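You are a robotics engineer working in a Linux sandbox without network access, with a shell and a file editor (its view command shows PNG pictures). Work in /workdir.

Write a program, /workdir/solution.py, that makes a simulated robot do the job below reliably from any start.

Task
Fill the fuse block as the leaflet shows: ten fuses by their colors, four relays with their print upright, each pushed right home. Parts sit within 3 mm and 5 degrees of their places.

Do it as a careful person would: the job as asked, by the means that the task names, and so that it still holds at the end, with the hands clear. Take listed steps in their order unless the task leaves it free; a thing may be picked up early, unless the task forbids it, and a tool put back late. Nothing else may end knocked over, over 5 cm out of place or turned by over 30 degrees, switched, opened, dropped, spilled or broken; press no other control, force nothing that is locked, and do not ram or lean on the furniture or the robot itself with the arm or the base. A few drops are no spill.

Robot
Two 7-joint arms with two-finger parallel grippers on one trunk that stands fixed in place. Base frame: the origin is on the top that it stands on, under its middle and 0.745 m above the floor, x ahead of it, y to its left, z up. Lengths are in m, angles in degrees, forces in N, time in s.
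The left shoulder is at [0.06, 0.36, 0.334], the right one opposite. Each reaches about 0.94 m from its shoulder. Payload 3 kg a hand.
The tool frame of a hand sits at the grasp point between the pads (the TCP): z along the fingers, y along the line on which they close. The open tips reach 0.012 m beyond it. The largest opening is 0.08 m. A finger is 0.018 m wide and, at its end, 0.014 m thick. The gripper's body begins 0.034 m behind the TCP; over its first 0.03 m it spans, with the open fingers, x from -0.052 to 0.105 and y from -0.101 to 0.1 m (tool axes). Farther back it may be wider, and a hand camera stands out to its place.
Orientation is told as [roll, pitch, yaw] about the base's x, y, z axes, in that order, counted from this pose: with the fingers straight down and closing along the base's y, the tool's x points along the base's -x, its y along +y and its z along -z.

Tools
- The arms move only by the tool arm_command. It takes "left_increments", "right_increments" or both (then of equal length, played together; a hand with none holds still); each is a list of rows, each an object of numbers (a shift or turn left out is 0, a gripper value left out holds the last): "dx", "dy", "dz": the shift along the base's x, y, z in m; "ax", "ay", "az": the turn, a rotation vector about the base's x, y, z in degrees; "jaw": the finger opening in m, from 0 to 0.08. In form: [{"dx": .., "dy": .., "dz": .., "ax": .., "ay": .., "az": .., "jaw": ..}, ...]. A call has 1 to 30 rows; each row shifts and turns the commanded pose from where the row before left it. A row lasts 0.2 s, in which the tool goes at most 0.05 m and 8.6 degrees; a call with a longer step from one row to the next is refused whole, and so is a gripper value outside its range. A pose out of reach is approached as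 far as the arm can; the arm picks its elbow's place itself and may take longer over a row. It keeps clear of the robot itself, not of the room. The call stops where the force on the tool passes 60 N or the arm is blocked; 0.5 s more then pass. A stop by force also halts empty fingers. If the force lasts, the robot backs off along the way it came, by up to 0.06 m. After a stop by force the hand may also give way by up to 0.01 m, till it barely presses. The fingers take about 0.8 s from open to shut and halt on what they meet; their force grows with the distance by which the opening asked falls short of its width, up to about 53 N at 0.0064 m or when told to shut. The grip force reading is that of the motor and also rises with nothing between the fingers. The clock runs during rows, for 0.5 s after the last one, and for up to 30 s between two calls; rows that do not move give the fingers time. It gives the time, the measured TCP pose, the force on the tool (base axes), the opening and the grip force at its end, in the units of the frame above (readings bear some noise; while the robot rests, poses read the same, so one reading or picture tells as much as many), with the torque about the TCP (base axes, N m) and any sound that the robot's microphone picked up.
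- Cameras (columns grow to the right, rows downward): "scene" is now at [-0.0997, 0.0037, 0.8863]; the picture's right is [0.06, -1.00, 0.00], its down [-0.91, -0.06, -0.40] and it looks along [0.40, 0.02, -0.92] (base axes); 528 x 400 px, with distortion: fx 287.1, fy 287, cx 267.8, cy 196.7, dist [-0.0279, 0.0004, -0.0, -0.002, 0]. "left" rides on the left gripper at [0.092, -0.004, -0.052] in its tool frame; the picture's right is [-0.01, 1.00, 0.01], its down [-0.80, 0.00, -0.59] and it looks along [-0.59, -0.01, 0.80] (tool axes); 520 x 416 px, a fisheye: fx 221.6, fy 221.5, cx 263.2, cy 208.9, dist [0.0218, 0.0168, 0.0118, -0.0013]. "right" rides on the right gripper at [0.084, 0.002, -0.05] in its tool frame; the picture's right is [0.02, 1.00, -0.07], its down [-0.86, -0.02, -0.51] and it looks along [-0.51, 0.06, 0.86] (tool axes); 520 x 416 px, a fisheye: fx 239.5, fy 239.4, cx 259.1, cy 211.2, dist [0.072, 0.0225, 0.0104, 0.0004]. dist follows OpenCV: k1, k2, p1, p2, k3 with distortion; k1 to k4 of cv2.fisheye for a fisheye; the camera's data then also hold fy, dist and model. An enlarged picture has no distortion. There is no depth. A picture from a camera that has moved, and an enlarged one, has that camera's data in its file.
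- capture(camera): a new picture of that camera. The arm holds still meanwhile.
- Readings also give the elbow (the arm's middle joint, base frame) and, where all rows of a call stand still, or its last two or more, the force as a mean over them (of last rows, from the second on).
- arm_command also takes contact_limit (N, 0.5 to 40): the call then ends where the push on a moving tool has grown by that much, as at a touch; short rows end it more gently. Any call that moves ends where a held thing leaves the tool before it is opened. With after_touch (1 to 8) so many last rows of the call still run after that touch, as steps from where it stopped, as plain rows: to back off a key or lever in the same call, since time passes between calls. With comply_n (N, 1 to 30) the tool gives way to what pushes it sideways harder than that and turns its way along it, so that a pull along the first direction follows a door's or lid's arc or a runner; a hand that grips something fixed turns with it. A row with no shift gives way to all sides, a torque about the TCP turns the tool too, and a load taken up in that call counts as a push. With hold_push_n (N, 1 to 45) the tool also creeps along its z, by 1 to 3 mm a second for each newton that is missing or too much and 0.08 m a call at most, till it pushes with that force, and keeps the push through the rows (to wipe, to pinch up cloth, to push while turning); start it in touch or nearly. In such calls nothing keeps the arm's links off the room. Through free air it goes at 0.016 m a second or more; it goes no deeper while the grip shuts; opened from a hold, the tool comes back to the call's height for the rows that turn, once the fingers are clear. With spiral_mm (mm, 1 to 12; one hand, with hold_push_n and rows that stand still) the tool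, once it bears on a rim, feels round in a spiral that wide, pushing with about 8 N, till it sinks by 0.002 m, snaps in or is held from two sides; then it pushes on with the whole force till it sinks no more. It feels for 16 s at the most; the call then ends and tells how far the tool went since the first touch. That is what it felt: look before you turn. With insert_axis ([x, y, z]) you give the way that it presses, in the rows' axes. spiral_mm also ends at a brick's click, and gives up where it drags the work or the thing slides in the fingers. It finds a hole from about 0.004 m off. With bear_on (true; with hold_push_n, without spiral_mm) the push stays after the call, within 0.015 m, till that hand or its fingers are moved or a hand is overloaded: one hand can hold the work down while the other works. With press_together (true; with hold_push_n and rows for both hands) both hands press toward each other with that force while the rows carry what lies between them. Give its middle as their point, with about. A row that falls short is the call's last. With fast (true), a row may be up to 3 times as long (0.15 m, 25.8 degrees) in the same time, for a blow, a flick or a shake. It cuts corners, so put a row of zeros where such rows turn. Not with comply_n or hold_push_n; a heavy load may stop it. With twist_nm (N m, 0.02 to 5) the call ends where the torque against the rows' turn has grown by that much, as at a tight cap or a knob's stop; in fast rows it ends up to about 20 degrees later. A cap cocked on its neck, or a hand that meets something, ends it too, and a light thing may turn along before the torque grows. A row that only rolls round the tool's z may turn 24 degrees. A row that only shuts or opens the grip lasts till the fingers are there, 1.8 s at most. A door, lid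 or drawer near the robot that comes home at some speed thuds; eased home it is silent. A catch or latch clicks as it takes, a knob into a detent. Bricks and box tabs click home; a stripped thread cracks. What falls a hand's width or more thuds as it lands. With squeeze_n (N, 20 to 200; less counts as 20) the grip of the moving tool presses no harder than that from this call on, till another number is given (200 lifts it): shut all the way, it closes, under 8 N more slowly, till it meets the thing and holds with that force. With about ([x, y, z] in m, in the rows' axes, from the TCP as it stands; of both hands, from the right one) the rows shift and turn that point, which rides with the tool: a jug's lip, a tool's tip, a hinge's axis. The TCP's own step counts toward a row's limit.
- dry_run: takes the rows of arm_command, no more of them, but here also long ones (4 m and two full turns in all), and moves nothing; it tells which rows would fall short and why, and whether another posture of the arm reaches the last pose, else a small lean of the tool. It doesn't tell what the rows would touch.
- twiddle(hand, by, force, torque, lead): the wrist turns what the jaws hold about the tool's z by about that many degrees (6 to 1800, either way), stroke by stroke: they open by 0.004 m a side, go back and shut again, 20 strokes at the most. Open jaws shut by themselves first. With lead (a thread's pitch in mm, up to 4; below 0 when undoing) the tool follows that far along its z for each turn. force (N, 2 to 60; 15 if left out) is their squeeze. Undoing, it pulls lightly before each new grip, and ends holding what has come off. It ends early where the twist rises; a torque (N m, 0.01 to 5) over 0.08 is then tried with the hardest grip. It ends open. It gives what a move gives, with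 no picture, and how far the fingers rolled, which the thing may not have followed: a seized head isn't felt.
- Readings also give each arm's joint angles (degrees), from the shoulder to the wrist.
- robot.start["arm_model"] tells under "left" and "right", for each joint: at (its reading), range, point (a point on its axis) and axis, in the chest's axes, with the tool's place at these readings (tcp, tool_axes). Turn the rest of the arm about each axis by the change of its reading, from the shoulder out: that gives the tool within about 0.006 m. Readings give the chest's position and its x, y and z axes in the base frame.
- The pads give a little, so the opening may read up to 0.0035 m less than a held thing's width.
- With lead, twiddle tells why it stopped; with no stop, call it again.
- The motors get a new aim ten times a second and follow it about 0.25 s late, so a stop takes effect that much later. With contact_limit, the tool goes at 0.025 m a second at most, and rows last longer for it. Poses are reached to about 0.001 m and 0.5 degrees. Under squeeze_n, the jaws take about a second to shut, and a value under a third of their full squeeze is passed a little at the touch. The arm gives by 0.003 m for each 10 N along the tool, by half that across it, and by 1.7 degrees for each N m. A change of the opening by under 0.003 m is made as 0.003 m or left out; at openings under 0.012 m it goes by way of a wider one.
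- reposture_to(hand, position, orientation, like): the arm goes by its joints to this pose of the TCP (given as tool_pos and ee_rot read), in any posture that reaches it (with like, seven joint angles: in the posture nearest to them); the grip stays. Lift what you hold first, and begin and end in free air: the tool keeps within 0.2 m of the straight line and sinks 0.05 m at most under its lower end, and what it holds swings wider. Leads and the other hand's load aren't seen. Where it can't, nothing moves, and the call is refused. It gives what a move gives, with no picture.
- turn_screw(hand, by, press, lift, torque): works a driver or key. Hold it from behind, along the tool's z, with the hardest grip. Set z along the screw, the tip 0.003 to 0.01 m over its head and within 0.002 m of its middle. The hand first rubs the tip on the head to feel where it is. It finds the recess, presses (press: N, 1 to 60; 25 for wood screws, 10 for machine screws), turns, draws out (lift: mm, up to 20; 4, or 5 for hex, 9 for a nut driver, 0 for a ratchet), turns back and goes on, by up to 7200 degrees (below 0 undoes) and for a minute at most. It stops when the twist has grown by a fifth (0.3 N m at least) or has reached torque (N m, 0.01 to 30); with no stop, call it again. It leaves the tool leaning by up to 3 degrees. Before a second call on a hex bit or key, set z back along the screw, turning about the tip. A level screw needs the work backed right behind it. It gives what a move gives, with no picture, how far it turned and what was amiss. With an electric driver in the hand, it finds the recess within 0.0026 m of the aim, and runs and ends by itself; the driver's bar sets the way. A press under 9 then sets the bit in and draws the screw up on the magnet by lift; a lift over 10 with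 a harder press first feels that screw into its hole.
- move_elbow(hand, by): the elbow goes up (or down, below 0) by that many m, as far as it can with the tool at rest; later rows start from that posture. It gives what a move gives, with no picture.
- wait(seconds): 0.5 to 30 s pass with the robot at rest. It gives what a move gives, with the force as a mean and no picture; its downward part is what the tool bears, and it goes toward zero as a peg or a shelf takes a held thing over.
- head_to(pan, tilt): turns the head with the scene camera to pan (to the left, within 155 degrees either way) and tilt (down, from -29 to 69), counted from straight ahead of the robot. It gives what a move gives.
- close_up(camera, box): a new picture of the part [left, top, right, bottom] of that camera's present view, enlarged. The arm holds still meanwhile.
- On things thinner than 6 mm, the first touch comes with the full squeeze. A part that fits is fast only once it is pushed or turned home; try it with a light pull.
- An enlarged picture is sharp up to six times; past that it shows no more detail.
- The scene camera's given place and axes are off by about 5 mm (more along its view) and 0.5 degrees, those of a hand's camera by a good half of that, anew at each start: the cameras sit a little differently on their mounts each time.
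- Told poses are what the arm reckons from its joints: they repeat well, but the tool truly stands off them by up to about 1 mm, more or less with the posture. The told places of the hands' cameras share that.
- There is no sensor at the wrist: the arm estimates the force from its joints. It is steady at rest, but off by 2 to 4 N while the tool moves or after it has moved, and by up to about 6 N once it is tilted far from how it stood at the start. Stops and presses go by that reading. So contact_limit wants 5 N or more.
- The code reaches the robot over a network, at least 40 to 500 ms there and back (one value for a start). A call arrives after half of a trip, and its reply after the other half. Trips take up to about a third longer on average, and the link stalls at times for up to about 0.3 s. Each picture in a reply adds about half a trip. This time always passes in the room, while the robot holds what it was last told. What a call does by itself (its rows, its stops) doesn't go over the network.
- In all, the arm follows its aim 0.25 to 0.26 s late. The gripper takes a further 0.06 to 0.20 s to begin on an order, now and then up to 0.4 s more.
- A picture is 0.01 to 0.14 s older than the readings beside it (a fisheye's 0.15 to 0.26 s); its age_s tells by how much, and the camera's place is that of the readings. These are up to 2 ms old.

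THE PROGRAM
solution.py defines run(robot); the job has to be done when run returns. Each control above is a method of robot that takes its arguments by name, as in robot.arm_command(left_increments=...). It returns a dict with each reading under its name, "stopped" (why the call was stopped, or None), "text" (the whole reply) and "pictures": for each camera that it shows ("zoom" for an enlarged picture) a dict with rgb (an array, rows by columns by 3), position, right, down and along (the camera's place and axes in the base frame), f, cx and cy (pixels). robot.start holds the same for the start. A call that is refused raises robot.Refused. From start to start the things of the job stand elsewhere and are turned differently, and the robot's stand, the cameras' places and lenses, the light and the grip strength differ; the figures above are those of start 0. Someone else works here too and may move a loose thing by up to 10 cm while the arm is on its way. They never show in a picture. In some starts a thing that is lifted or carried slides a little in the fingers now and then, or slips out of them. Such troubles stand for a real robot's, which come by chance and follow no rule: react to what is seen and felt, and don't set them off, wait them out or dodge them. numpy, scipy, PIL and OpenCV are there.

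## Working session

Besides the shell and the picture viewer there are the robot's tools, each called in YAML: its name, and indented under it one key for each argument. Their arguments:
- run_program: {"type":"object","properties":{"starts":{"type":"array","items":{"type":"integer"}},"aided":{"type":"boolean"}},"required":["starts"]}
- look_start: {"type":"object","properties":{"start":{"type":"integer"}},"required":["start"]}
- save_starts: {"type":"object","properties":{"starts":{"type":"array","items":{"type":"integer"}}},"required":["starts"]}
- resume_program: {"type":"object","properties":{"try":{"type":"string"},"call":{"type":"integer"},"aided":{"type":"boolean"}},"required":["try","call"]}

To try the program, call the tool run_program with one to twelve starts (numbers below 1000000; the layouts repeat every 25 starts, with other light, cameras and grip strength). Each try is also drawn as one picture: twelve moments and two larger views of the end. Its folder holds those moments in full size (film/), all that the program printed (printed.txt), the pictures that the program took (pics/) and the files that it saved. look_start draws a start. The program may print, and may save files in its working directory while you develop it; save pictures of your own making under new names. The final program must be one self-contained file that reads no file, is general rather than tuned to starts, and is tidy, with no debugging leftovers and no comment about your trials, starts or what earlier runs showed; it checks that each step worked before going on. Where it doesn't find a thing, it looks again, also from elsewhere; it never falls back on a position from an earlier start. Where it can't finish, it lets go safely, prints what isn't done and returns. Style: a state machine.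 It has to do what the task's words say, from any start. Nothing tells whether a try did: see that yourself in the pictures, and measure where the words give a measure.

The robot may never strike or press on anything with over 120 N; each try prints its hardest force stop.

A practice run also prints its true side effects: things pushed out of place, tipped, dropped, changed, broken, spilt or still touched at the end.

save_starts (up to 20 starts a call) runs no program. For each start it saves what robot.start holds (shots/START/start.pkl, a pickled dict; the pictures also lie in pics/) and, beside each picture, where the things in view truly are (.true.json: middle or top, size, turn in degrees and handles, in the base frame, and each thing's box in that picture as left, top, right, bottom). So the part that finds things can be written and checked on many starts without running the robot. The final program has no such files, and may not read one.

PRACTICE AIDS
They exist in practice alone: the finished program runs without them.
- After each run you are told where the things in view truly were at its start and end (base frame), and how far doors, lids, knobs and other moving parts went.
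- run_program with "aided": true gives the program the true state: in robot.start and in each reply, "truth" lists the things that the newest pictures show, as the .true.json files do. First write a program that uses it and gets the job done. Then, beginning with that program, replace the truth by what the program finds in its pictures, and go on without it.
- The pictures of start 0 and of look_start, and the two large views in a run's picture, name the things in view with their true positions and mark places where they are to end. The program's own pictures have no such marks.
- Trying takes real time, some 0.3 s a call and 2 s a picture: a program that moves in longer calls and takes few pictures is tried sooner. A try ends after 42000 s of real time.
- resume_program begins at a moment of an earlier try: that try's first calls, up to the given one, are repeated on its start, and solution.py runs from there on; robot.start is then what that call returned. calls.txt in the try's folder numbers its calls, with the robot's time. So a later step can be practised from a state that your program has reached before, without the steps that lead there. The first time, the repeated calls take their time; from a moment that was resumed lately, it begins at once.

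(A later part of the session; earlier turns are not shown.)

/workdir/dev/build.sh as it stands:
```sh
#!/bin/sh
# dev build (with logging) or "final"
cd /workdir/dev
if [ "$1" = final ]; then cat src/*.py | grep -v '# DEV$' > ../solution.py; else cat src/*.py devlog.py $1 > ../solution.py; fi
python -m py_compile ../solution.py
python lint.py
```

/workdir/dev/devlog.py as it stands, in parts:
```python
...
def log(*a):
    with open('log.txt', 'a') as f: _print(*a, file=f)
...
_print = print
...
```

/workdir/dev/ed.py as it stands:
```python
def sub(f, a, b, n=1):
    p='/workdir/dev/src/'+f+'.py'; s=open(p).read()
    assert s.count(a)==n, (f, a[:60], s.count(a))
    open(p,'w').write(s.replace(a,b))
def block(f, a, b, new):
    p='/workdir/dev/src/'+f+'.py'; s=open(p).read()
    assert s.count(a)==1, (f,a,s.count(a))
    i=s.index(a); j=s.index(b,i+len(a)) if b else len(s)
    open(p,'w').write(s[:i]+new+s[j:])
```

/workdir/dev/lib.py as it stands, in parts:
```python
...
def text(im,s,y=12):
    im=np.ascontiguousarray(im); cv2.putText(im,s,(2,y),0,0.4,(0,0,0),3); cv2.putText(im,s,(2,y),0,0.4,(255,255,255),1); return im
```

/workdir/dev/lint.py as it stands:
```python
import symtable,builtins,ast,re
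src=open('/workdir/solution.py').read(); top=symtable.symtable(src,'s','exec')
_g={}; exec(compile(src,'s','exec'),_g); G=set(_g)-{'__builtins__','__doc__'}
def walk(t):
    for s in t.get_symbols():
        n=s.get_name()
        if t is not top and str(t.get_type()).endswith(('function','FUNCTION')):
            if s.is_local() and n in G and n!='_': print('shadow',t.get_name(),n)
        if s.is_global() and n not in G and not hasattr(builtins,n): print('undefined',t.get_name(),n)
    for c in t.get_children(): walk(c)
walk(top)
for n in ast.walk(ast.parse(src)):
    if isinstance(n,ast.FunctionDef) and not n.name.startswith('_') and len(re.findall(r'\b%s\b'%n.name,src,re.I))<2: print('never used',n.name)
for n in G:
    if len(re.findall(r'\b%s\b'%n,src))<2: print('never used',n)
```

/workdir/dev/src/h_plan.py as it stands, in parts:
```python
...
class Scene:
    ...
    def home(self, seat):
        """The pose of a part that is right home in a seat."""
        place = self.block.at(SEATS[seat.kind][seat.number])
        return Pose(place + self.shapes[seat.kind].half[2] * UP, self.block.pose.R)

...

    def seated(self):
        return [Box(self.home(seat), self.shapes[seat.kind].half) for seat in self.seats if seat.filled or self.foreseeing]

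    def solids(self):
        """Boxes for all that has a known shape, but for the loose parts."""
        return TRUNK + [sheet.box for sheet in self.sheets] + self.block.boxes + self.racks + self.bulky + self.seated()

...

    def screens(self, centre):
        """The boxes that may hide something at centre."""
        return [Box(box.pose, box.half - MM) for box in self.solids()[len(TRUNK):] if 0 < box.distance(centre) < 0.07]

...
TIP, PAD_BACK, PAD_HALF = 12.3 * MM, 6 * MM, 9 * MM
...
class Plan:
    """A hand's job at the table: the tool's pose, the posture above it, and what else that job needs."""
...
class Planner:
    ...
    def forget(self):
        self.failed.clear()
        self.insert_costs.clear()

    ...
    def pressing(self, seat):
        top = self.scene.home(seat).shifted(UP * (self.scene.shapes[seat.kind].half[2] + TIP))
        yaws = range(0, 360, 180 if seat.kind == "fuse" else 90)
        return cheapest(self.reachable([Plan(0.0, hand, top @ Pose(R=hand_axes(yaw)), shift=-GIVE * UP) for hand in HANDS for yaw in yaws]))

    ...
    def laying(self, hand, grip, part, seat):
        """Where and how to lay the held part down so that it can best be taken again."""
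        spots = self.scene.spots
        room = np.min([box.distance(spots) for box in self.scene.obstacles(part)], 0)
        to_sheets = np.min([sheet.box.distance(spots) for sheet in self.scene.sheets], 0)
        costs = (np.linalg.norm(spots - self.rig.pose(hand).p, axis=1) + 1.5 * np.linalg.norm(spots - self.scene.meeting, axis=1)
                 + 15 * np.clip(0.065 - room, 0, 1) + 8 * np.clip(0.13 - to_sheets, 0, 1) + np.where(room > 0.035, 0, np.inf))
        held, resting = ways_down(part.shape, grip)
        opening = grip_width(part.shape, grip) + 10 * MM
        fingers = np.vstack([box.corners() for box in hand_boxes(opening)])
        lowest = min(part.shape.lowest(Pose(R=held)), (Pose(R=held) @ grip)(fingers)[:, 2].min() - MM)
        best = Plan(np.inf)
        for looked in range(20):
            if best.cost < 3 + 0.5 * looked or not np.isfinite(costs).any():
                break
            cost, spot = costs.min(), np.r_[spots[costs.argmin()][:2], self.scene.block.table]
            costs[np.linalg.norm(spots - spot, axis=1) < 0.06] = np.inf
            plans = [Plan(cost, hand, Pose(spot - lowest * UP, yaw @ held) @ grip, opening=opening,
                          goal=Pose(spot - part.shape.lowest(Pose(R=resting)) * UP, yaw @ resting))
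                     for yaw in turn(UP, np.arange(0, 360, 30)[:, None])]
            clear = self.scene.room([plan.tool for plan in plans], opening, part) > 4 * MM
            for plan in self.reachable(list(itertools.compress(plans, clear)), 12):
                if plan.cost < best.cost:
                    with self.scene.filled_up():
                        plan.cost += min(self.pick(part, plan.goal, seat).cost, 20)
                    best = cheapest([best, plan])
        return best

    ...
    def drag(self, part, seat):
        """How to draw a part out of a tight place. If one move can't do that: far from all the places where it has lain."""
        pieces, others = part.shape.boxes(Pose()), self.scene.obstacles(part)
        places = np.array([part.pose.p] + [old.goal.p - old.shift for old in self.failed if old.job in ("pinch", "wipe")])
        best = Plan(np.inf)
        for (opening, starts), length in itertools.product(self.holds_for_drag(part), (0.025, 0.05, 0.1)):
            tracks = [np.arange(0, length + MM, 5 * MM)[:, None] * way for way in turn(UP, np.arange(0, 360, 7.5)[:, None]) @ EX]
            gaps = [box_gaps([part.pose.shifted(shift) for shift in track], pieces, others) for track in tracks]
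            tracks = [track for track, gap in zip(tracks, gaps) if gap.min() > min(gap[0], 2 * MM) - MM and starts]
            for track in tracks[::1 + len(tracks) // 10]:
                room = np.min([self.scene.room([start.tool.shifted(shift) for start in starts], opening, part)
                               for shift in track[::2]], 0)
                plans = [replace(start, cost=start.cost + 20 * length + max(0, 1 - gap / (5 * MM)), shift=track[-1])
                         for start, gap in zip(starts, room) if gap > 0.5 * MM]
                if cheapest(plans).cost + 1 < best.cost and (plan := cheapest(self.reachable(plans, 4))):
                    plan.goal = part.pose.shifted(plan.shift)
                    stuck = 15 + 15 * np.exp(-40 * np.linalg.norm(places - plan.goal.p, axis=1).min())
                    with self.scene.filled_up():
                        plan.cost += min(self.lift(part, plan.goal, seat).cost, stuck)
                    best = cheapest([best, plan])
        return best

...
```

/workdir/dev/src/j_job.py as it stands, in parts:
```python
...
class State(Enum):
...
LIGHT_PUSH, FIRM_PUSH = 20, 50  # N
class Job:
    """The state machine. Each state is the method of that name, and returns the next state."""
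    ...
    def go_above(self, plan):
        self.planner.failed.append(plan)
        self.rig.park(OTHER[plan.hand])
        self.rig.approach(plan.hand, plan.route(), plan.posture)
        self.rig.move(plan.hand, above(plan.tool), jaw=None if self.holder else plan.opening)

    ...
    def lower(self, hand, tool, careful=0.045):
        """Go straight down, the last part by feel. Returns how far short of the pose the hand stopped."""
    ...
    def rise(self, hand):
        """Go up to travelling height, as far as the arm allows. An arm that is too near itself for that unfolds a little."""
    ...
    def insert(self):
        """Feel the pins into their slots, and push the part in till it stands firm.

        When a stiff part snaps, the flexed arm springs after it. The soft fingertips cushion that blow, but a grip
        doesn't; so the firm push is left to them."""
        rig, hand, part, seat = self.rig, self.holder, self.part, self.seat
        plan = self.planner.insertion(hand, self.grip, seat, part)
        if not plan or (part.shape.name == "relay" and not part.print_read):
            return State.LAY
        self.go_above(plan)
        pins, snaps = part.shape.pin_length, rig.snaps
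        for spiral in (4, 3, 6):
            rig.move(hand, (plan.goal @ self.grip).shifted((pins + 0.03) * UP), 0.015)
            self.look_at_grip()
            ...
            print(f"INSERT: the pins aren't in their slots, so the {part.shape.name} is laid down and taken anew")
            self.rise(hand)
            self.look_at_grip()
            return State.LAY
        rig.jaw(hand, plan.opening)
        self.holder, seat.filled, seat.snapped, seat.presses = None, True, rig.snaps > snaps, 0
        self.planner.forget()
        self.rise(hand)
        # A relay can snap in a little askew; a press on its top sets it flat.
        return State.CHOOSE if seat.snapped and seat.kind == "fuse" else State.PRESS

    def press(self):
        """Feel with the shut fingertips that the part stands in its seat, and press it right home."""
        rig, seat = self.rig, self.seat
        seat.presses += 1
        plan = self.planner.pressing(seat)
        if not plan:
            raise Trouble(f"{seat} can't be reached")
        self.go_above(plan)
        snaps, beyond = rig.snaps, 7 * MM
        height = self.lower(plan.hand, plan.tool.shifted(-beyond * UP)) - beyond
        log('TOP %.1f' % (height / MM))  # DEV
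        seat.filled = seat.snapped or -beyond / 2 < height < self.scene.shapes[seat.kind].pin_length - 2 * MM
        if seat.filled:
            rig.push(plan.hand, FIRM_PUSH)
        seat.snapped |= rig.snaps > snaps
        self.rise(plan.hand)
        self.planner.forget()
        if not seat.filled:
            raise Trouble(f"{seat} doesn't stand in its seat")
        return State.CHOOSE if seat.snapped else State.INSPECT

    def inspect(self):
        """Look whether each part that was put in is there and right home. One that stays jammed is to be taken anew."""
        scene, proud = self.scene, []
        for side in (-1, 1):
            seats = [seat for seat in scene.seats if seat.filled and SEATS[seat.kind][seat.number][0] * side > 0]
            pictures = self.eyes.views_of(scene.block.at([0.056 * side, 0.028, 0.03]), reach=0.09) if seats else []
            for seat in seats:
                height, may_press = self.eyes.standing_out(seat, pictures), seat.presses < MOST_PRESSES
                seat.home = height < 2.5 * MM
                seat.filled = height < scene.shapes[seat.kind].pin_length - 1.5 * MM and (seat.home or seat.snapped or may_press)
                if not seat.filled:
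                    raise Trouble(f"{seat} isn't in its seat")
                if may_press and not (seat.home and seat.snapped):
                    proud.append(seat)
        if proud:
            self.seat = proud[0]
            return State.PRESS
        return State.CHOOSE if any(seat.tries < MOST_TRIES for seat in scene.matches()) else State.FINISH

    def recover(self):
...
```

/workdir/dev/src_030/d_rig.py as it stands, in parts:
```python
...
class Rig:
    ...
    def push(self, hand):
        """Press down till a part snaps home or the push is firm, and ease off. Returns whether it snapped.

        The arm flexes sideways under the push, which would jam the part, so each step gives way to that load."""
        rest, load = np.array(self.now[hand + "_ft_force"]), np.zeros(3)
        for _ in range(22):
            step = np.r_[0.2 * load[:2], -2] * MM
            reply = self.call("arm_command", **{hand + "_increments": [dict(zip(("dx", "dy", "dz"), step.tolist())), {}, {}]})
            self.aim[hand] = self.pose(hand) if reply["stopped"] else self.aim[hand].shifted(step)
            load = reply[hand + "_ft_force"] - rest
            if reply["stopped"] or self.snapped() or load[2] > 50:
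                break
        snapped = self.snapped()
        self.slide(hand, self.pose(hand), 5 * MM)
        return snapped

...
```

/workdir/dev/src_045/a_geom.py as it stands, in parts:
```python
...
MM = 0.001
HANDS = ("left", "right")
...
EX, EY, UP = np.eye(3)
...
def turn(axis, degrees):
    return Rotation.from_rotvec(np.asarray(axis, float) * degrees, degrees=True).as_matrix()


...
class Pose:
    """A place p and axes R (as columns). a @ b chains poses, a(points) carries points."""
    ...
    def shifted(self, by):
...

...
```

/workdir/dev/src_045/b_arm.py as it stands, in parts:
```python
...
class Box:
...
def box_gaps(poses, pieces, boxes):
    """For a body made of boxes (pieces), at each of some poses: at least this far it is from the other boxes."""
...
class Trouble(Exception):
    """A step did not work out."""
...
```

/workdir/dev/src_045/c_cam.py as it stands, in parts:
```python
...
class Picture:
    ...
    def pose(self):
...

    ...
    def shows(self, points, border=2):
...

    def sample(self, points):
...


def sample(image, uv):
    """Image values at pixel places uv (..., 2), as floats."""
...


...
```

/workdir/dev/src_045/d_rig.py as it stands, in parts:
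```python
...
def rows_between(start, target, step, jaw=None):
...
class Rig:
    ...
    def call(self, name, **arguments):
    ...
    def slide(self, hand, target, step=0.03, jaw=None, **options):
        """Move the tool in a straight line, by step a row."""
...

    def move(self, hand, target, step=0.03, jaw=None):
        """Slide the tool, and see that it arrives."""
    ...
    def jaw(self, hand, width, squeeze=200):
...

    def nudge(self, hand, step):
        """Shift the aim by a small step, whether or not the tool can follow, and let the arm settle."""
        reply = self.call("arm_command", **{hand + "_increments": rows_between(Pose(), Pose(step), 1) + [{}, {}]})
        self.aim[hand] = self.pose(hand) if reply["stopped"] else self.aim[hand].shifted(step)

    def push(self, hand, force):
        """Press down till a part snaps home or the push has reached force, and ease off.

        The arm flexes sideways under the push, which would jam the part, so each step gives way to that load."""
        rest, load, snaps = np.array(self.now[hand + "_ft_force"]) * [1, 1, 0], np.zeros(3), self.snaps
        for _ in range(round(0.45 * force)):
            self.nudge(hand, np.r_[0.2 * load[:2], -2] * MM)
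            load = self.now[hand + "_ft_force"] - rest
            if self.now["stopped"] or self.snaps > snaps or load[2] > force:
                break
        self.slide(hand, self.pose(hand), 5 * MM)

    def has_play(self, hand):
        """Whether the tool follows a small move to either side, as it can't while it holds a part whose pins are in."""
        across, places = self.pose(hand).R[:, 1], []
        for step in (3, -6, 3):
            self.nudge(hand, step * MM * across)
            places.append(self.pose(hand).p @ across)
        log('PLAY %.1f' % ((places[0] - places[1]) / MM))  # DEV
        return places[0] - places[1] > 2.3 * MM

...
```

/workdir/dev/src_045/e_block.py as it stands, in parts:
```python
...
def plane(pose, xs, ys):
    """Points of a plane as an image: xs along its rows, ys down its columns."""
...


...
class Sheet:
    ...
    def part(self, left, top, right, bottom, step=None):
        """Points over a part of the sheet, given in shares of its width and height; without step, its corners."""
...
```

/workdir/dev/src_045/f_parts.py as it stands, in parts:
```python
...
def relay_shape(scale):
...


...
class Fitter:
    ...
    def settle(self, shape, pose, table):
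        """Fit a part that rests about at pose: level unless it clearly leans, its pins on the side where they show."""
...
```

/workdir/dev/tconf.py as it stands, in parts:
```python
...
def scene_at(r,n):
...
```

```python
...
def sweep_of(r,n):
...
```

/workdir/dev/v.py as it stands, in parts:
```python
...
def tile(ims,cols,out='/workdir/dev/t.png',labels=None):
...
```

```bash
cd /workdir/dev; python - <<'E'
from ed import *
sub('h_plan','''    def seated(self):
        return [Box(self.home(seat), self.shapes[seat.kind].half) for seat in self.seats if seat.filled or self.foreseeing]
''','''    def seated(self, full=False):
        return [Box(self.home(seat), self.shapes[seat.kind].half) for seat in self.seats if seat.filled or full]
''')
sub('h_plan',"self.racks + self.bulky + self.seated()","self.racks + self.bulky + self.seated(self.foreseeing)")
sub('h_plan','''    def screens(self, centre):''','''    def off_table(self, point):
        """How far a point is from those that are known to be well inside the table's edges."""
        return np.linalg.norm((self.spots - point)[:, :2], axis=1).min()

    def screens(self, centre):''')
sub('h_plan','''            gaps = [box_gaps([part.pose.shifted(shift) for shift in track], pieces, others) for track in tracks]
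''','''            tracks = [track for track in tracks if self.scene.off_table(part.pose.p + track[-1]) < leeway]
            gaps = [box_gaps([part.pose.shifted(shift) for shift in track], pieces, others) for track in tracks]
''')
sub('h_plan','''        best = Plan(np.inf)
        for (opening, starts), length''','''        leeway, best = max(0.025, self.scene.off_table(part.pose.p)), Plan(np.inf)
        for (opening, starts), length''')
E
cat > tedge.py <<'E'
from tghost import *
ims=[]
for r in sys.argv[1:]:
    n=next(int(re.match(r'\s+#(\d+)',a)[1]) for a,b in (lambda L:zip(L,L[1:]))([l for l in open(f'/workdir/runs/{r}/log.txt') if l.startswith(('   #','== SURVEY'))]) if b.startswith('=='))
    ps=sweep_of(r,n); sc=scene_at(r,99999); y=sc.block.pose.p[1]
    xs,ys=np.arange(-0.1,0.75,0.002),np.arange(y-0.6,y+0.9,0.002); pts=plane(Pose([0,0,sc.block.table]),xs,ys)
    tot=np.zeros(pts.shape); k=np.zeros(pts.shape[:2]+(1,))
    for p in ps:
        m=p.shows(pts); tot[m]+=p.sample(pts)[m]; k[m]+=1
    im=(tot/np.maximum(k,1)).astype(np.uint8)
    for s in sc.spots: im[int((s[1]-ys[0])/0.002),int((s[0]-xs[0])/0.002)]=(255,0,255)
    ims.append(text(im.transpose(1,0,2)[::-1,::-1],r))
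tile(ims,2)
E
python tedge.py 054_start4011 054_start4002 054_start4016 054_start4020; grep -n "def tile" -A8 v.py
```

```text
2:def tile(ims,cols,out='/workdir/dev/t.png',labels=None):
3-    ims=[np.ascontiguousarray(i if i.ndim==3 else np.repeat(i[...,None],3,2)).astype(np.uint8) for i in ims]
4-    H=max(i.shape[0] for i in ims);W=max(i.shape[1] for i in ims)
5-    rows=-(-len(ims)//cols); M=np.zeros((rows*H,cols*W,3),np.uint8)
6-    for k,i in enumerate(ims):
7-        r,c=divmod(k,cols); M[r*H:r*H+i.shape[0],c*W:c*W+i.shape[1]]=i[:,:,::-1]
8-        if labels: cv2.putText(M,str(labels[k]),(c*W+3,r*H+14),0,0.45,(0,255,255),1)
9-    cv2.imwrite(out,M)
10-def load(r): return pickle.load(open(f'/workdir/runs/{r}/saved.pkl','rb'))
```

View /workdir/dev/t.png

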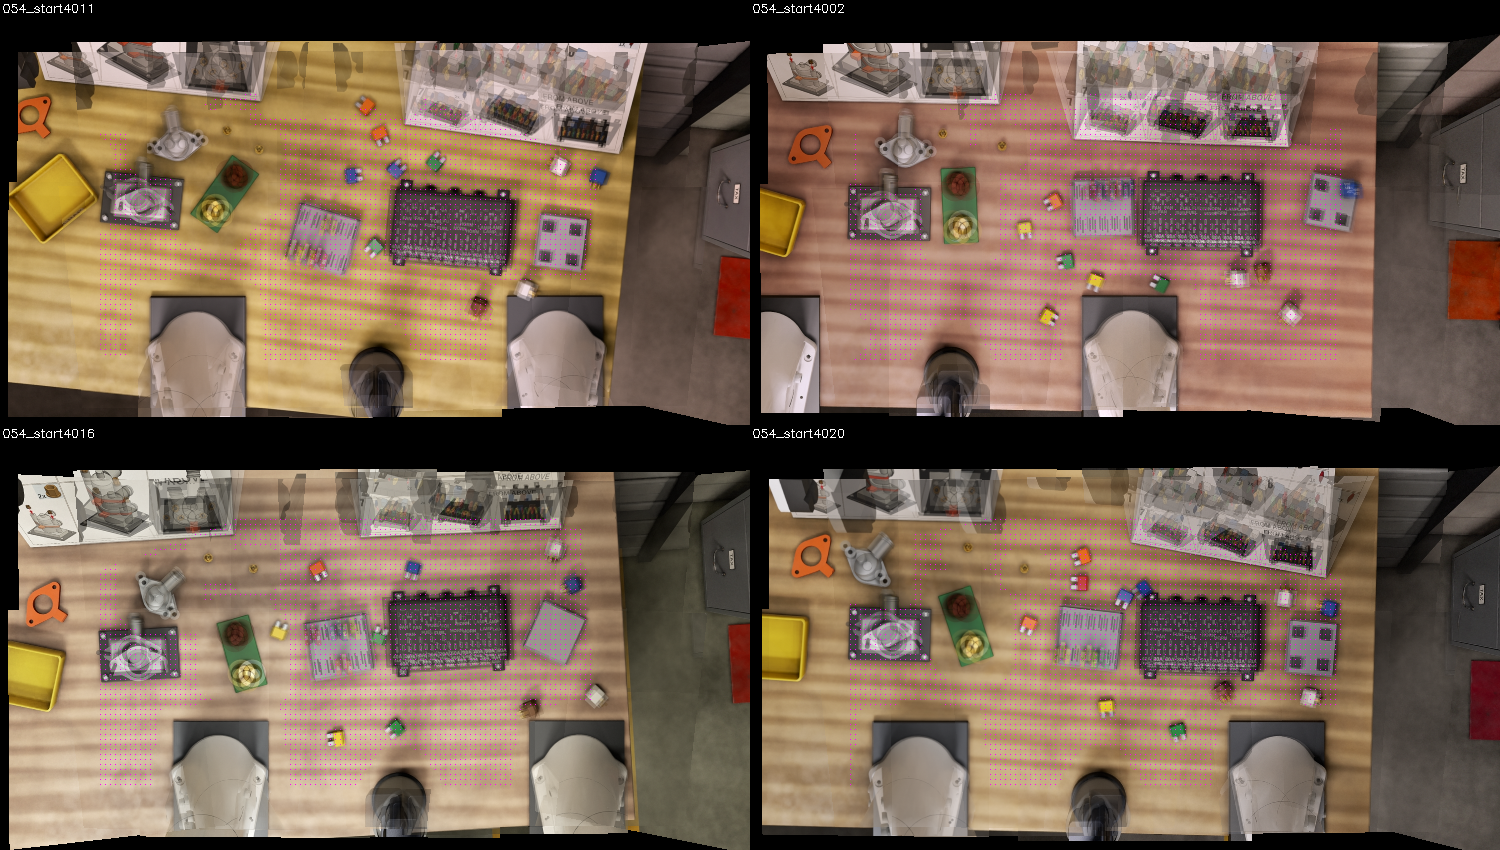

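```bash
cd /workdir/dev; export OMP_NUM_THREADS=1; (nohup python sim.py 0 > sim0.txt 2>&1 &) ; (nohup python sim.py 1 > sim1.txt 2>&1 &)
cat > x_tips.py <<'E'

import re
class R2(Rig):
    def __init__(s, robot):
        s.robot = robot; s.mount = {}; s.now = robot.start; s.aim = {h: s.pose(h) for h in HANDS}; s.snaps = 0
def run(robot):
    rig = R2(robot); h = min(HANDS, key=lambda h: rig.pose(h).p[2]); top = rig.aim[h].shifted(-6.0 * MM * UP); out = {}
    def push(tag, dz=2):
        rest, load, snaps = np.array(rig.now[h + "_ft_force"]) * [1, 1, 0], np.zeros(3), rig.snaps
        for _ in range(round(45 / dz)):
            z, f = rig.pose(h).p[2], load[2]
            rig.nudge(h, np.r_[0.2 * load[:2], -dz] * MM); load = rig.now[h + "_ft_force"] - rest
            if rig.now["stopped"] or rig.snaps > snaps or load[2] > 50: break
        peak = re.findall(r'limit at (\d+)', rig.now['text'])
        out.setdefault(tag, []).append('%.0f/%.1f%s%s' % (f, (z - rig.pose(h).p[2]) / MM, '' if rig.snaps > snaps else '?', '!' + peak[0] if peak else ''))
        rig.slide(h, rig.pose(h), 5 * MM)
    def pull():
        grip = top.shifted(-0.013 * UP)
        rig.slide(h, rig.aim[h].shifted(0.02 * UP), 0.01); rig.slide(h, top.shifted(0.02 * UP), 0.01); rig.jaw(h, 0.036); rig.slide(h, grip, 4 * MM); rig.jaw(h, 0)
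        for i in range(16):
            rig.nudge(h, 3 * MM * UP)
            if rig.pose(h).p[2] > grip.p[2] + 0.007: break
        rig.slide(h, grip.shifted(0.008 * UP), 4 * MM); rig.push(h, 14); rig.jaw(h, 0.036); rig.slide(h, top.shifted(0.025 * UP), 0.01)
    def press(tag, jaw=0, pitch=0, dz=2, aside=0):
        pull(); R = turn(top.R[:, 1], pitch) @ top.R
        tool = Pose(top([0, 0, TIP]) - R @ [np.sign(-R[2, 0]) * PAD_HALF * bool(pitch), aside, TIP], R)
        rig.slide(h, tool.shifted(0.02 * UP), 0.01); rig.jaw(h, jaw); rig.slide(h, tool, 4 * MM, contact_limit=9); push(tag, dz)
    push('first')
    for k in range(6):
        press('plain'); press('fine', dz=1); press('tilt', pitch=15)
    for k, v in out.items(): _print(k, *v)
E
./build.sh x_tips.py | grep -v "undefined top"
```

```text
(no output)
```

resume_program:
  try: "054_start4002"
  call: 545
  aided: true

```text
start 4002: the program ran to its end; ended at 1662 s after 567 calls; force stops 9, the hardest at 126 N; side effects: cube relay2 is still touched; picture: runs/055_start4002/film.png
truly, at the start (base frame, m): maxi fuse middle [0.287, -0.148, -0.004], turned 98.0 degrees; maxi fuse middle [0.116, -0.196, -0.004], turned 150.0 degrees; maxi fuse middle [0.185, -0.287, -0.004], turned 69.0 degrees; maxi fuse middle [0.226, -0.227, -0.004], turned 12.0 degrees; maxi fuse middle [0.183, -0.416, -0.004], turned -26.0 degrees; maxi fuse middle [0.343, -0.203, -0.004], turned 28.0 degrees; maxi fuse middle [0.365, -0.326, 0.013], turned -179.0 degrees; maxi fuse middle [0.364, -0.279, 0.013], turned 1.0 degrees; maxi fuse middle [0.364, -0.303, 0.013], turned 1.0 degrees; maxi fuse middle [0.365, -0.35, 0.013], turned -179.0 degrees; cube relay middle [0.204, -0.62, 0.005],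 turned 18.0 degrees; cube relay middle [0.125, -0.672, 0.005], turned -45.0 degrees; cube relay middle [0.198, -0.565, 0.005], turned -86.0 degrees; cube relay middle [0.366, -0.788, 0.016], turned -176.0 degrees; leaflet middle [0.64, 0.117, 0.127], turned -91.0 degrees; outlet nut middle [0.455, -0.101, -0.003], turned -43.0 degrees
truly, at the end (base frame, m): maxi fuse middle [0.287, -0.148, -0.004], turned 98.0 degrees; maxi fuse middle [0.116, -0.196, -0.004], turned 150.0 degrees; maxi fuse middle [0.185, -0.287, -0.004], turned 69.0 degrees; maxi fuse middle [0.226, -0.227, -0.004], turned 12.0 degrees; maxi fuse middle [0.343, -0.203, -0.004], turned 28.0 degrees; maxi fuse middle [0.365, -0.326, 0.013], turned -179.0 degrees; maxi fuse middle [0.364, -0.279, 0.013], turned 1.0 degrees; maxi fuse middle [0.364, -0.303, 0.013], turned 1.0 degrees; maxi fuse middle [0.365, -0.35, 0.013], turned -179.0 degrees; cube relay middle [0.349, -0.524, 0.037], turned -1.0 degrees; cube relay middle [0.351, -0.418, 0.037], turned -1.0 degrees; cube relay middle [0.198, -0.565, 0.005], turned -86.0 degrees; cube relay middle [0.35, -0.471, 0.037], turned -1.0 degrees; leaflet middle [0.559, -0.463, 0.127], turned -92.0 degrees; fuse holder middle [0.333, -0.303, 0.0], turned -89.0 degrees; relay holder middle [0.343, -0.757, 0.0], turned -101.0 degrees
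first 34/4.3!101
plain 31/4.0!60 34/4.0 33/4.1 34/3.7 34/3.9!94 33/3.4!91
fine 33/3.9!60 33/3.8 32/4.1 34/3.9 34/3.9 34/3.9!62
tilt 35/4.1 36/3.8!126 35/3.1!74 33/4.0 47/0.0? 32/4.6
```

```bash
cd /workdir; grep -h "limit at" runs/054_start4016/log.txt runs/044_start2021/log.txt runs/054_start4023/log.txt | cut -c1-420; grep -h -B1 "heard: snap" runs/055_start4002/log.txt | grep -v "^--" | awk '{$3="";$4="";print}' | sed 's/\[-3[0-9], [^]]*\]//; s/(right hand): the force on the tool passed its//' | cut -c1-170 | head -24; grep -h PEAK runs/039*/log.txt | awk '{print $1,$2,$3,$4,$5,$(NF-2),$(NF-1)}'; cat dev/sim0.txt dev/sim1.txt | cut -c1-200
```

```text
   #955 1796.1 arm_c l [0.131, -0.0804, 0.0273] [0.1, -0.5, 119.8] 0.0267 [-0.4, -0.6, 0.6] [75, 22, 4, 145, -6, 12, -155]  stopped in row 9 (left hand): the force on the tool passed its limit at 60 N 
   #312 568.8 arm_c r [0.3534, -0.1098, 0.0703] [0.0, 0.2, 4.9] 0.0048 [-1.0, 2.2, 3.4] [45, 9, -4, 157, 3, 13, 32]  stopped in row 12 (right hand): the force on the tool passed its limit at 60 N 
   #924 1398.2 arm_c l [0.3035, -0.2452, 0.0628] [0.2, -0.5, -92.6] 0.0 [-0.8, 3.4, 4.5] [65, 39, 2, 103, -3, 36, -22]  heard: snap | stopped in row 3 (left hand): the force on the tool passed its limit at 60 N 
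#7 925.5   [0.3491, -0.5236, 0.0708] [-0.3, -0.2, -0.9] 0.0 [-2.4, 2.4, 33.5] 
#8 926.6   [0.3486, -0.5241, 0.0665] [-0.1, -0.1, -0.8] 0.0 [1.2, 1.8, 4.9]  heard: snap | stopped in row 3  limit at 101 N
#35 961.0   [0.3465, -0.5306, 0.0707] [-0.4, -0.4, -0.8] 0.0 [-3.5, -0.2, 31.4] 
#36 962.2   [0.3462, -0.5309, 0.0667] [-0.2, -0.3, -0.8] 0.0 [2.2, 1.5, 1.6]  heard: snap | stopped in row 3  limit at 60 N
#71 1008.1   [0.349, -0.5238, 0.0705] [-0.3, -0.7, -0.7] 0.0 [1.7, 3.5, 33.1] 
#72 1009.3   [0.3493, -0.5234, 0.0666] [-0.1, -0.5, -0.7] 0.0 [1.8, 1.1, 0.1]  heard: snap | stopped in row 3  limit at 60 N
#100 1046.4   [0.3439, -0.5241, 0.0724] [-0.4, 14.0, -1.0] 0.0 [-2.4, 3.9, 35.0] 
#101 1047.7   [0.3422, -0.5245, 0.0683] [-0.2, 14.1, -0.9] 0.0 [-0.7, 4.6, 31.5]  heard: snap
#129 1085.2   [0.3483, -0.5246, 0.0705] [0.1, -0.1, -1.2] 0.0 [-1.5, 0.9, 33.6] 
#130 1086.5   [0.3487, -0.5249, 0.0665] [0.0, -0.1, -1.2] 0.0 [0.5, -0.4, 27.6]  heard: snap
#165 1132.9   [0.3485, -0.5238, 0.0705] [-0.5, -0.5, -0.6] 0.0 [0.9, 2.7, 33.0] [-29, 3, 0, 167, -1, 7, -27]
#166 1134.2   [0.3487, -0.5239, 0.0667] [-0.5, -0.3, -0.7] 0.0 [1.3, -1.2, 24.9] [-29, 4, 0, 167, -1, 7, -27] heard: snap
#194 1171.3   [0.3445, -0.5242, 0.0723] [-0.1, 14.5, -1.2] 0.0 [-1.1, 3.4, 36.2] [-29, 4, 0, 159, -14, 29, -14]
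#195 1172.3   [0.3435, -0.5241, 0.0685] [0.0, 14.8, -1.2] 0.0 [1.0, 1.0, 0.8] [-29, 5, 0, 159, -14, 28, -14] heard: snap | stopped in row 2  limit at 126 N
#223 1209.4   [0.3494, -0.5231, 0.0706] [-0.4, -0.5, -1.1] 0.0 [-0.8, 0.6, 33.4] [-28, 3, 0, 167, 0, 8, -27]
#224 1210.7   [0.3492, -0.5235, 0.0665] [-0.3, -0.4, -1.1] 0.0 [1.5, -1.0, 28.1] [-29, 4, 0, 167, 0, 7, -28] heard: snap
#259 1256.6   [0.3476, -0.5238, 0.0707] [-0.1, -0.6, -0.6] 0.0 [0.6, 0.6, 31.5] [-28, 3, 0, 167, 1, 8, -30]
#260 1257.8   [0.3477, -0.5239, 0.0666] [-0.1, -0.4, -0.6] 0.0 [5.2, -0.7, 22.3] [-28, 4, 0, 167, 1, 7, -30] heard: snap
#287 1294.0   [0.3449, -0.5236, 0.072] [-0.4, 14.2, -1.2] 0.0 [-2.5, 3.4, 35.4] [-28, 4, 0, 159, -14, 28, -14]
#288 1295.1   [0.3435, -0.5232, 0.0689] [-0.2, 14.4, -1.2] 0.0003 [1.5, 1.3, 0.7] [-28, 5, 0, 160, -14, 28, -14] heard: snap | stopped in row 2  limit at 74 N
#316 1331.9   [0.3483, -0.5244, 0.0703] [-0.2, 0.1, -1.1] 0.0 [-2.1, 2.9, 34.1] [-28, 3, -1, 167, -1, 8, -27]
#317 1333.1   [0.3483, -0.5241, 0.0666] [-0.2, -0.1, -1.2] 0.0 [-0.1, -1.0, 28.6] [-28, 4, 0, 167, 0, 7, -28] heard: snap
#352 1378.5   [0.3483, -0.5243, 0.0705] [-0.5, -0.5, -0.7] 0.0 [-1.8, 1.6, 33.5] [-28, 3, -1, 167, 0, 7, -28]
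#353 1379.8   [0.3485, -0.5244, 0.0666] [-0.3, -0.5, -0.6] 0.0 [4.2, -1.3, 24.6] [-28, 4, -1, 167, 0, 7, -29] heard: snap
first True PEAK ['78'] 69.1/6 64.2/38 61.1/1
squeeze 200 True PEAK ['107'] 64.3/38 61.0/0
squeeze 200 True PEAK ['103'] 63.9/38 59.8/-2
squeeze 200 True PEAK [] 64.2/35 57.2/24
squeeze 200 True PEAK ['68'] 64.1/34 60.2/1
squeeze 20 True PEAK ['124'] 58.1/37 55.2/2
squeeze 20 True PEAK ['98'] 59.2/36 55.7/0
squeeze 26 True PEAK [] 64.1/37 57.1/25
squeeze 26 True PEAK [] 64.1/39 57.0/25
squeeze 32 True PEAK [] 64.0/36 58.2/28
squeeze 32 True PEAK ['60'] 64.2/36 59.1/-2
squeeze 40 True PEAK [] 63.7/40 56.7/25
squeeze 40 True PEAK ['60'] 63.8/39 59.2/-2
tips True PEAK [] 81.5/8 76.5/34 73.0/30
tips True PEAK [] 78.8/2 76.5/33 73.0/28
tips True PEAK [] 79.3/3 76.7/33 73.0/28
tips True PEAK ['61'] 81.9/10 76.6/34 73.1/2
tips False PEAK [] 83.3/15 83.2/46 83.2/51
0 12/12 cpu134 sim1171 carry 7m x0.14..0.46 y-0.25..0.31 z0.20 PSSSSPSSSSWSSSSh. h. LSSSSh. . h. PSSSSLSSSSh. . h. LSSSSh. . LSSSSh. h. 
2 14/14 cpu115 sim1349 carry 11m x0.11..0.53 y-0.29..0.40 z0.24 WWLh. . Lh. Lh. Lh. PLh. Lh. Lh. Lh. . h. . . . 
5 14/14 cpu23 sim1063 carry 6m x0.17..0.49 y-0.23..0.37 z0.20 Lh. . h. Lh. . . h. h. Lh. Lh. h. . h. h. 
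7 14/14 cpu20 sim1052 carry 6m x0.19..0.45 y-0.28..0.36 z0.22 h. h. h. L. Lh. Lh. Lh. h. . Lh. . . . . 
9 14/14 cpu125 sim1165 carry 7m x0.15..0.52 y-0.23..0.34 z0.25 PPPh. h. Lh. h. . Lh. . h. . Lh. . h. Lh. h. 
11 14/14 cpu159 sim1205 carry 7m x0.17..0.54 y-0.32..0.31 z0.20 PWPPPh. h. h. Lh. . . . h. Lh. Lh. h. . h. Lh. 
12 14/14 cpu147 sim1186 carry 7m x0.18..0.47 y-0.29..0.32 z0.33 PPLh. h. Lh. h. Lh. PLh. . h. h. h. h. . . . 
14 14/14 cpu100 sim1103 carry 7m x0.15..0.53 y-0.25..0.34 z0.22 Ph. h. h. h. . WLh. . Lh. . h. h. h. . Lh. 
16 14/14 cpu109 sim1180 carry 7m x0.15..0.53 y-0.31..0.32 z0.21 PPh. h. Lh. h. Lh. . Ph. h. Lh. h. . . Lh. . 
18 14/14 cpu32 sim996 carry 6m x0.16..0.50 y-0.34..0.29 z0.20 LLh. h. . Lh. . . . h. . Lh. Lh. . h. . 
20 14/14 cpu77 sim1280 carry 8m x0.16..0.48 y-0.32..0.35 z0.20 LWLh. Lh. h. PLh. . . Lh. Lh. . h. Lh. h. h. Lh. 
22 14/14 cpu143 sim1535 carry 12m x0.15..0.61 y-0.47..0.43 z0.39 PWLLh. Lh. Lh. Lh. Lh. h. Lh. . . Ph. Lh. h. Lh. Lh. 
1 14/14 cpu110 sim1136 carry 9m x0.19..0.51 y-0.29..0.38 z0.19 Lh. Lh. Lh. Lh. . Ph. Ph. . . h. h. Lh. . . 
3 14/14 cpu71 sim1232 carry 8m x0.16..0.54 y-0.31..0.32 z0.21 LLPLh. h. h. h. h. Lh. Lh. h. h. Lh. . . Lh. . 
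6 14/14 cpu119 sim1373 carry 8m x0.11..0.43 y-0.24..0.39 z0.35 LLh. Lh. Lh. . drydrydryT(PICK:the left arm would fall short)Lh. WLh. . Lh. Wh. . Lh. . h. . 
8 14/14 cpu19 sim981 carry 6m x0.17..0.51 y-0.24..0.37 z0.20 h. h. Lh. . . Lh. h. h. h. Lh. h. . . . 
10 14/14 cpu157 sim1209 carry 7m x0.18..0.54 y-0.28..0.30 z0.21 PPh. h. . Lh. . . Lh. . h. Lh. Ph. Lh. Lh. h. 
29 14/14 cpu75 sim1245 carry 7m x0.13..0.46 y-0.26..0.36 z0.27 Ph. h. h. L. Lh. h. Lh. h. . Lh. Lh. Lh. . . 
13 14/14 cpu22 sim1098 carry 7m x0.14..0.51 y-0.25..0.34 z0.25 Lh. h. h. Lh. . Lh. Lh. . h. h. h. . Lh. . 
15 14/14 cpu48 sim1249 carry 8m x0.17..0.53 y-0.29..0.30 z0.22 h. h. h. PLh. . . Lh. h. Lh. . Lh. Lh. Lh. Lh. 
17 14/14 cpu29 sim1123 carry 7m x0.16..0.50 y-0.31..0.36 z0.23 Lh. . h. h. Lh. . Lh. h. Lh. h. . . Lh. h. 
19 14/14 cpu86 sim1105 carry 7m x0.16..0.50 y-0.32..0.42 z0.19 PLPh. h. Lh. h. . Lh. . h. h. . Lh. . h. . 
21 14/14 cpu22 sim1052 carry 6m x0.18..0.48 y-0.21..0.36 z0.21 . . Lh. h. Lh. Lh. . h. . h. Lh. . . Lh. 
```

```bash
cd /workdir/dev; python - <<'E'
from ed import *
sub('d_rig','''        """Shift the aim by a small step, whether or not the tool can follow, and let the arm settle."""
        reply = self.call("arm_command", **{hand + "_increments": rows_between(Pose(), Pose(step), 1) + [{}, {}]})''','''        """Shift the aim by a small step, at pace a row, whether or not the tool can follow, and let the arm settle."""
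        reply = self.call("arm_command", **{hand + "_increments": rows_between(Pose(), Pose(step), pace) + [{}, {}]})''')
sub('d_rig','def nudge(self, hand, step):','def nudge(self, hand, step, pace=0.01):')
sub('d_rig','self.nudge(hand, np.r_[0.2 * load[:2], -2] * MM)','self.nudge(hand, np.r_[0.2 * load[:2], -2] * MM, (0.2 if load[2] > 18 else 3) * MM)')
sub('d_rig','''        The arm flexes sideways under the push, which would jam the part, so each step gives way to that load."""''','''        The arm flexes sideways under the push, which would jam the part, so each step gives way to that load. When the
        part snaps, the arm springs after it; so a firm push grows slowly, and is then no harder than it has to be."""''')
block('j_job','''        """Feel the pins into their slots, and push the part in till it stands firm.''','''        rig, hand, part, seat = self.rig, self.holder''','''        """Feel the pins into their slots, and push the part in till it stands firm. The firm push is left to the fingertips."""
''')
s=open('x_tips.py').read()
s=s.replace("-dz] * MM); load","-dz] * MM, (0.2 if load[2] > 18 else 3) * MM); load").replace("""    for k in range(6):
        press('plain'); press('fine', dz=1); press('tilt', pitch=15)""","""    for k in range(19):
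        press('ramp')""")
open('x_tips.py','w').write(s)
E
./build.sh x_tips.py | grep -v "undefined top"
```

```text
(no output)
```

resume_program:
  try: "054_start4002"
  call: 545
  aided: true

```text
start 4002: the program ran to its end; ended at 1977 s after 680 calls; force stops 2, the hardest at 129 N; side effects: none; picture: runs/056_start4002/film.png
truly, at the start (base frame, m): maxi fuse middle [0.287, -0.148, -0.004], turned 98.0 degrees; maxi fuse middle [0.116, -0.196, -0.004], turned 150.0 degrees; maxi fuse middle [0.185, -0.287, -0.004], turned 69.0 degrees; maxi fuse middle [0.226, -0.227, -0.004], turned 12.0 degrees; maxi fuse middle [0.183, -0.416, -0.004], turned -26.0 degrees; maxi fuse middle [0.343, -0.203, -0.004], turned 28.0 degrees; maxi fuse middle [0.365, -0.326, 0.013], turned -179.0 degrees; maxi fuse middle [0.364, -0.279, 0.013], turned 1.0 degrees; maxi fuse middle [0.364, -0.303, 0.013], turned 1.0 degrees; maxi fuse middle [0.365, -0.35, 0.013], turned -179.0 degrees; cube relay middle [0.204, -0.62, 0.005], turned 18.0 degrees; cube relay middle [0.125, -0.672, 0.005], turned -45.0 degrees; cube relay middle [0.198, -0.565, 0.005], turned -86.0 degrees; cube relay middle [0.366, -0.788, 0.016], turned -176.0 degrees; leaflet middle [0.64, 0.117, 0.127], turned -91.0 degrees; outlet nut middle [0.455, -0.101, -0.003], turned -43.0 degrees
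truly, at the end (base frame, m): maxi fuse middle [0.287, -0.148, -0.004], turned 98.0 degrees; maxi fuse middle [0.116, -0.196, -0.004], turned 150.0 degrees; maxi fuse middle [0.185, -0.287, -0.004], turned 69.0 degrees; maxi fuse middle [0.226, -0.227, -0.004], turned 12.0 degrees; maxi fuse middle [0.343, -0.203, -0.004], turned 28.0 degrees; maxi fuse middle [0.365, -0.326, 0.013], turned -179.0 degrees; maxi fuse middle [0.364, -0.279, 0.013], turned 1.0 degrees; maxi fuse middle [0.364, -0.303, 0.013], turned 1.0 degrees; maxi fuse middle [0.365, -0.35, 0.013], turned -179.0 degrees; cube relay middle [0.379, -0.513, 0.043], turned -13.0 degrees; cube relay middle [0.351, -0.418, 0.037], turned -1.0 degrees; cube relay middle [0.198, -0.565, 0.005], turned -86.0 degrees; cube relay middle [0.35, -0.471, 0.037], turned -1.0 degrees; leaflet middle [0.559, -0.463, 0.127], turned -92.0 degrees; fuse holder middle [0.333, -0.303, 0.0], turned -89.0 degrees; relay holder middle [0.343, -0.757, 0.0], turned -101.0 degrees
first 31/4.3
ramp 31/4.2 31/3.7!129 32/3.8 32/4.0 32/4.2!64 29/4.2 47/0.0? 50/0.1? 50/0.2? 46/0.0? 50/0.0? 47/0.0? 47/0.0? 49/0.0? 48/0.0? 48/0.0? 41/0.0? 44/0.0? 44/0.0?
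```

```bash
cd /workdir/dev; python - <<'E'
from ed import *
block('d_rig','    def nudge(self','    def has_play','''    def nudge(self, hand, step):
        """Shift the aim by a small step, whether or not the tool can follow, and let the arm settle."""
        reply = self.call("arm_command", **{hand + "_increments": rows_between(Pose(), Pose(step), 1) + [{}, {}]})
        self.aim[hand] = self.pose(hand) if reply["stopped"] else self.aim[hand].shifted(step)

    def push(self, hand, force, lowest=0.0):
        """Press down till a part snaps, the push reaches force or the tool the height lowest; ease off and return the last push.

        The arm flexes sideways under the push, which would jam the part, so each step gives way to that load."""
        rest, load, snaps = np.array(self.now[hand + "_ft_force"]) * [1, 1, 0], np.zeros(3), self.snaps
        for _ in range(round(0.45 * force)):
            self.nudge(hand, np.r_[0.2 * load[:2], -2] * MM)
            load = self.now[hand + "_ft_force"] - rest
            if self.now["stopped"] or self.snaps > snaps or load[2] > force or self.pose(hand).p[2] < lowest:
                break
        self.slide(hand, self.pose(hand), 5 * MM)
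        return load[2]

''')
block('j_job','''        """Feel the pins into their slots, and push the part in till it stands firm.''','''        rig, hand, part, seat = self.rig, self.holder''','''        """Feel the pins into their slots, and push the part in till it stands firm."""
''')
sub('j_job','''        # A relay can snap in a little askew; a press on its top sets it flat.
''','')
block('j_job','    def press(self):','    def inspect(self):','''    def press(self):
        """Feel with the shut fingertips that the part stands in its seat, and push it in till it snaps.

        A part that has snapped is pressed on its top, as a relay can do so a little askew."""
        rig, seat, snapped = self.rig, self.seat, self.seat.snapped
        seat.presses += 1
        plan = self.planner.pressing(seat)
        if not plan:
            raise Trouble(f"{seat} can't be reached")
        self.go_above(plan)
        shape, beyond = self.scene.shapes[seat.kind], 7 * MM
        height = self.lower(plan.hand, plan.tool.shifted(-beyond * UP)) - beyond
        log('TOP %.1f' % (height / MM))  # DEV
        seat.filled = snapped or -beyond / 2 < height < shape.pin_length - 2 * MM
        if snapped:
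            rig.push(plan.hand, FIRM_PUSH)
        elif seat.filled:
            seat.snapped = self.push_by_sides(plan, shape, height)
        self.rise(plan.hand)
        self.planner.forget()
        if not seat.filled:
            raise Trouble(f"{seat} doesn't stand in its seat")
        if not seat.snapped:
            return State.INSPECT
        return State.CHOOSE if snapped or seat.kind == "fuse" else State.PRESS

    def push_by_sides(self, plan, shape, height):
        """Push in a part that stands out by height, with a grip just hard enough for that. Returns whether it snapped.

        When a stiff part snaps, the flexed arm springs after it. Such a grip then slips, and so caps the blow."""
        rig, hand, snaps, opening = self.rig, plan.hand, self.rig.snaps, 2 * shape.half[1] + 10 * MM
        rig.move(hand, plan.tool.shifted((height + 4 * MM) * UP))
        rig.jaw(hand, opening)
        for squeeze in (24, 32, 42, 55):
            if self.lower(hand, plan.tool.shifted((height - 8 * MM) * UP)) > 2 * MM:
                break
            rig.jaw(hand, 0, squeeze)
            force = rig.push(hand, FIRM_PUSH, plan.tool.p[2] - 12 * MM)
            rig.jaw(hand, opening)
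            if rig.snaps > snaps or force > FIRM_PUSH:
                break
        return rig.snaps > snaps

''')
# a snap may also come at the feeling touch
sub('j_job','''        shape, beyond = self.scene.shapes[seat.kind], 7 * MM
''','''        shape, snaps, beyond = self.scene.shapes[seat.kind], rig.snaps, 7 * MM
''')
sub('j_job','''        elif seat.filled:
            seat.snapped = self.push_by_sides(plan, shape, height)
''','''        elif seat.filled and rig.snaps == snaps:
            self.push_by_sides(plan, shape, height)
        seat.snapped |= rig.snaps > snaps
''')
sub('j_job',' Returns whether it snapped.','')
sub('j_job','''                break
        return rig.snaps > snaps

''','''                break

''')
E
cat > x_sides.py <<'E'

import re
class R2(Rig):
    def __init__(s, robot):
        s.robot = robot; s.mount = {}; s.now = robot.start; s.aim = {h: s.pose(h) for h in HANDS}; s.snaps = 0
def run(robot):
    rig = R2(robot); h = min(HANDS, key=lambda h: rig.pose(h).p[2]); top = Pose([0.3492, -0.5235, rig.aim[h].p[2] - 6.4 * MM], rig.aim[h].R); out = []
    job = Job.__new__(Job); job.rig = rig; plan = Plan(0, h, top); height = 6.4 * MM
    for k in range(14):
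        n = rig.snaps; log('== PRESS relay'); job.push_by_sides(plan, relay_shape(0.95), height); out.append('%.1f:%d' % (height / MM, rig.snaps - n)); log('== PULL relay')
        if rig.snaps == n: break
        grip = top.shifted(-0.013 * UP); rig.slide(h, grip, 4 * MM); rig.jaw(h, 0)
        for i in range(16):
            rig.nudge(h, 2 * MM * UP)
            if rig.pose(h).p[2] > grip.p[2] + 0.005: break
        rig.slide(h, grip.shifted(0.0085 * UP), 4 * MM); rig.push(h, 14); rig.jaw(h, 0.036); rig.slide(h, top.shifted(0.02 * UP), 0.01)
        rig.jaw(h, 0); height = job.lower(h, top.shifted(-7 * MM * UP)) - 7 * MM
        if not 3 * MM < height < 9 * MM: break
    rig.slide(h, top.shifted(0.03 * UP), 0.01); _print(*out, height)
E
./build.sh x_sides.py | grep -v "undefined top"
```

```text
never used re
```

resume_program:
  try: "054_start4002"
  call: 545
  aided: true

```text
start 4002: the program ran to its end; ended at 988 s after 56 calls; force stops 0; side effects: none; picture: runs/057_start4002/film.png
truly, at the start (base frame, m): maxi fuse middle [0.287, -0.148, -0.004], turned 98.0 degrees; maxi fuse middle [0.116, -0.196, -0.004], turned 150.0 degrees; maxi fuse middle [0.185, -0.287, -0.004], turned 69.0 degrees; maxi fuse middle [0.226, -0.227, -0.004], turned 12.0 degrees; maxi fuse middle [0.183, -0.416, -0.004], turned -26.0 degrees; maxi fuse middle [0.343, -0.203, -0.004], turned 28.0 degrees; maxi fuse middle [0.365, -0.326, 0.013], turned -179.0 degrees; maxi fuse middle [0.364, -0.279, 0.013], turned 1.0 degrees; maxi fuse middle [0.364, -0.303, 0.013], turned 1.0 degrees; maxi fuse middle [0.365, -0.35, 0.013], turned -179.0 degrees; cube relay middle [0.204, -0.62, 0.005], turned 18.0 degrees; cube relay middle [0.125, -0.672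, 0.005], turned -45.0 degrees; cube relay middle [0.198, -0.565, 0.005], turned -86.0 degrees; cube relay middle [0.366, -0.788, 0.016], turned -176.0 degrees; leaflet middle [0.64, 0.117, 0.127], turned -91.0 degrees; outlet nut middle [0.455, -0.101, -0.003], turned -43.0 degrees
truly, at the end (base frame, m): maxi fuse middle [0.287, -0.148, -0.004], turned 98.0 degrees; maxi fuse middle [0.116, -0.196, -0.004], turned 150.0 degrees; maxi fuse middle [0.185, -0.287, -0.004], turned 69.0 degrees; maxi fuse middle [0.226, -0.227, -0.004], turned 12.0 degrees; maxi fuse middle [0.343, -0.203, -0.004], turned 28.0 degrees; maxi fuse middle [0.365, -0.326, 0.013], turned -179.0 degrees; maxi fuse middle [0.364, -0.279, 0.013], turned 1.0 degrees; maxi fuse middle [0.364, -0.303, 0.013], turned 1.0 degrees; maxi fuse middle [0.365, -0.35, 0.013], turned -179.0 degrees; cube relay middle [0.349, -0.524, 0.042], turned -1.0 degrees; cube relay middle [0.351, -0.418, 0.037], turned -1.0 degrees; cube relay middle [0.198, -0.565, 0.005], turned -86.0 degrees; cube relay middle [0.35, -0.471, 0.037], turned -1.0 degrees; leaflet middle [0.559, -0.463, 0.127], turned -92.0 degrees; fuse holder middle [0.333, -0.303, 0.0], turned -89.0 degrees; relay holder middle [0.343, -0.757, 0.0], turned -101.0 degrees
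6.4:0 0.0064
```

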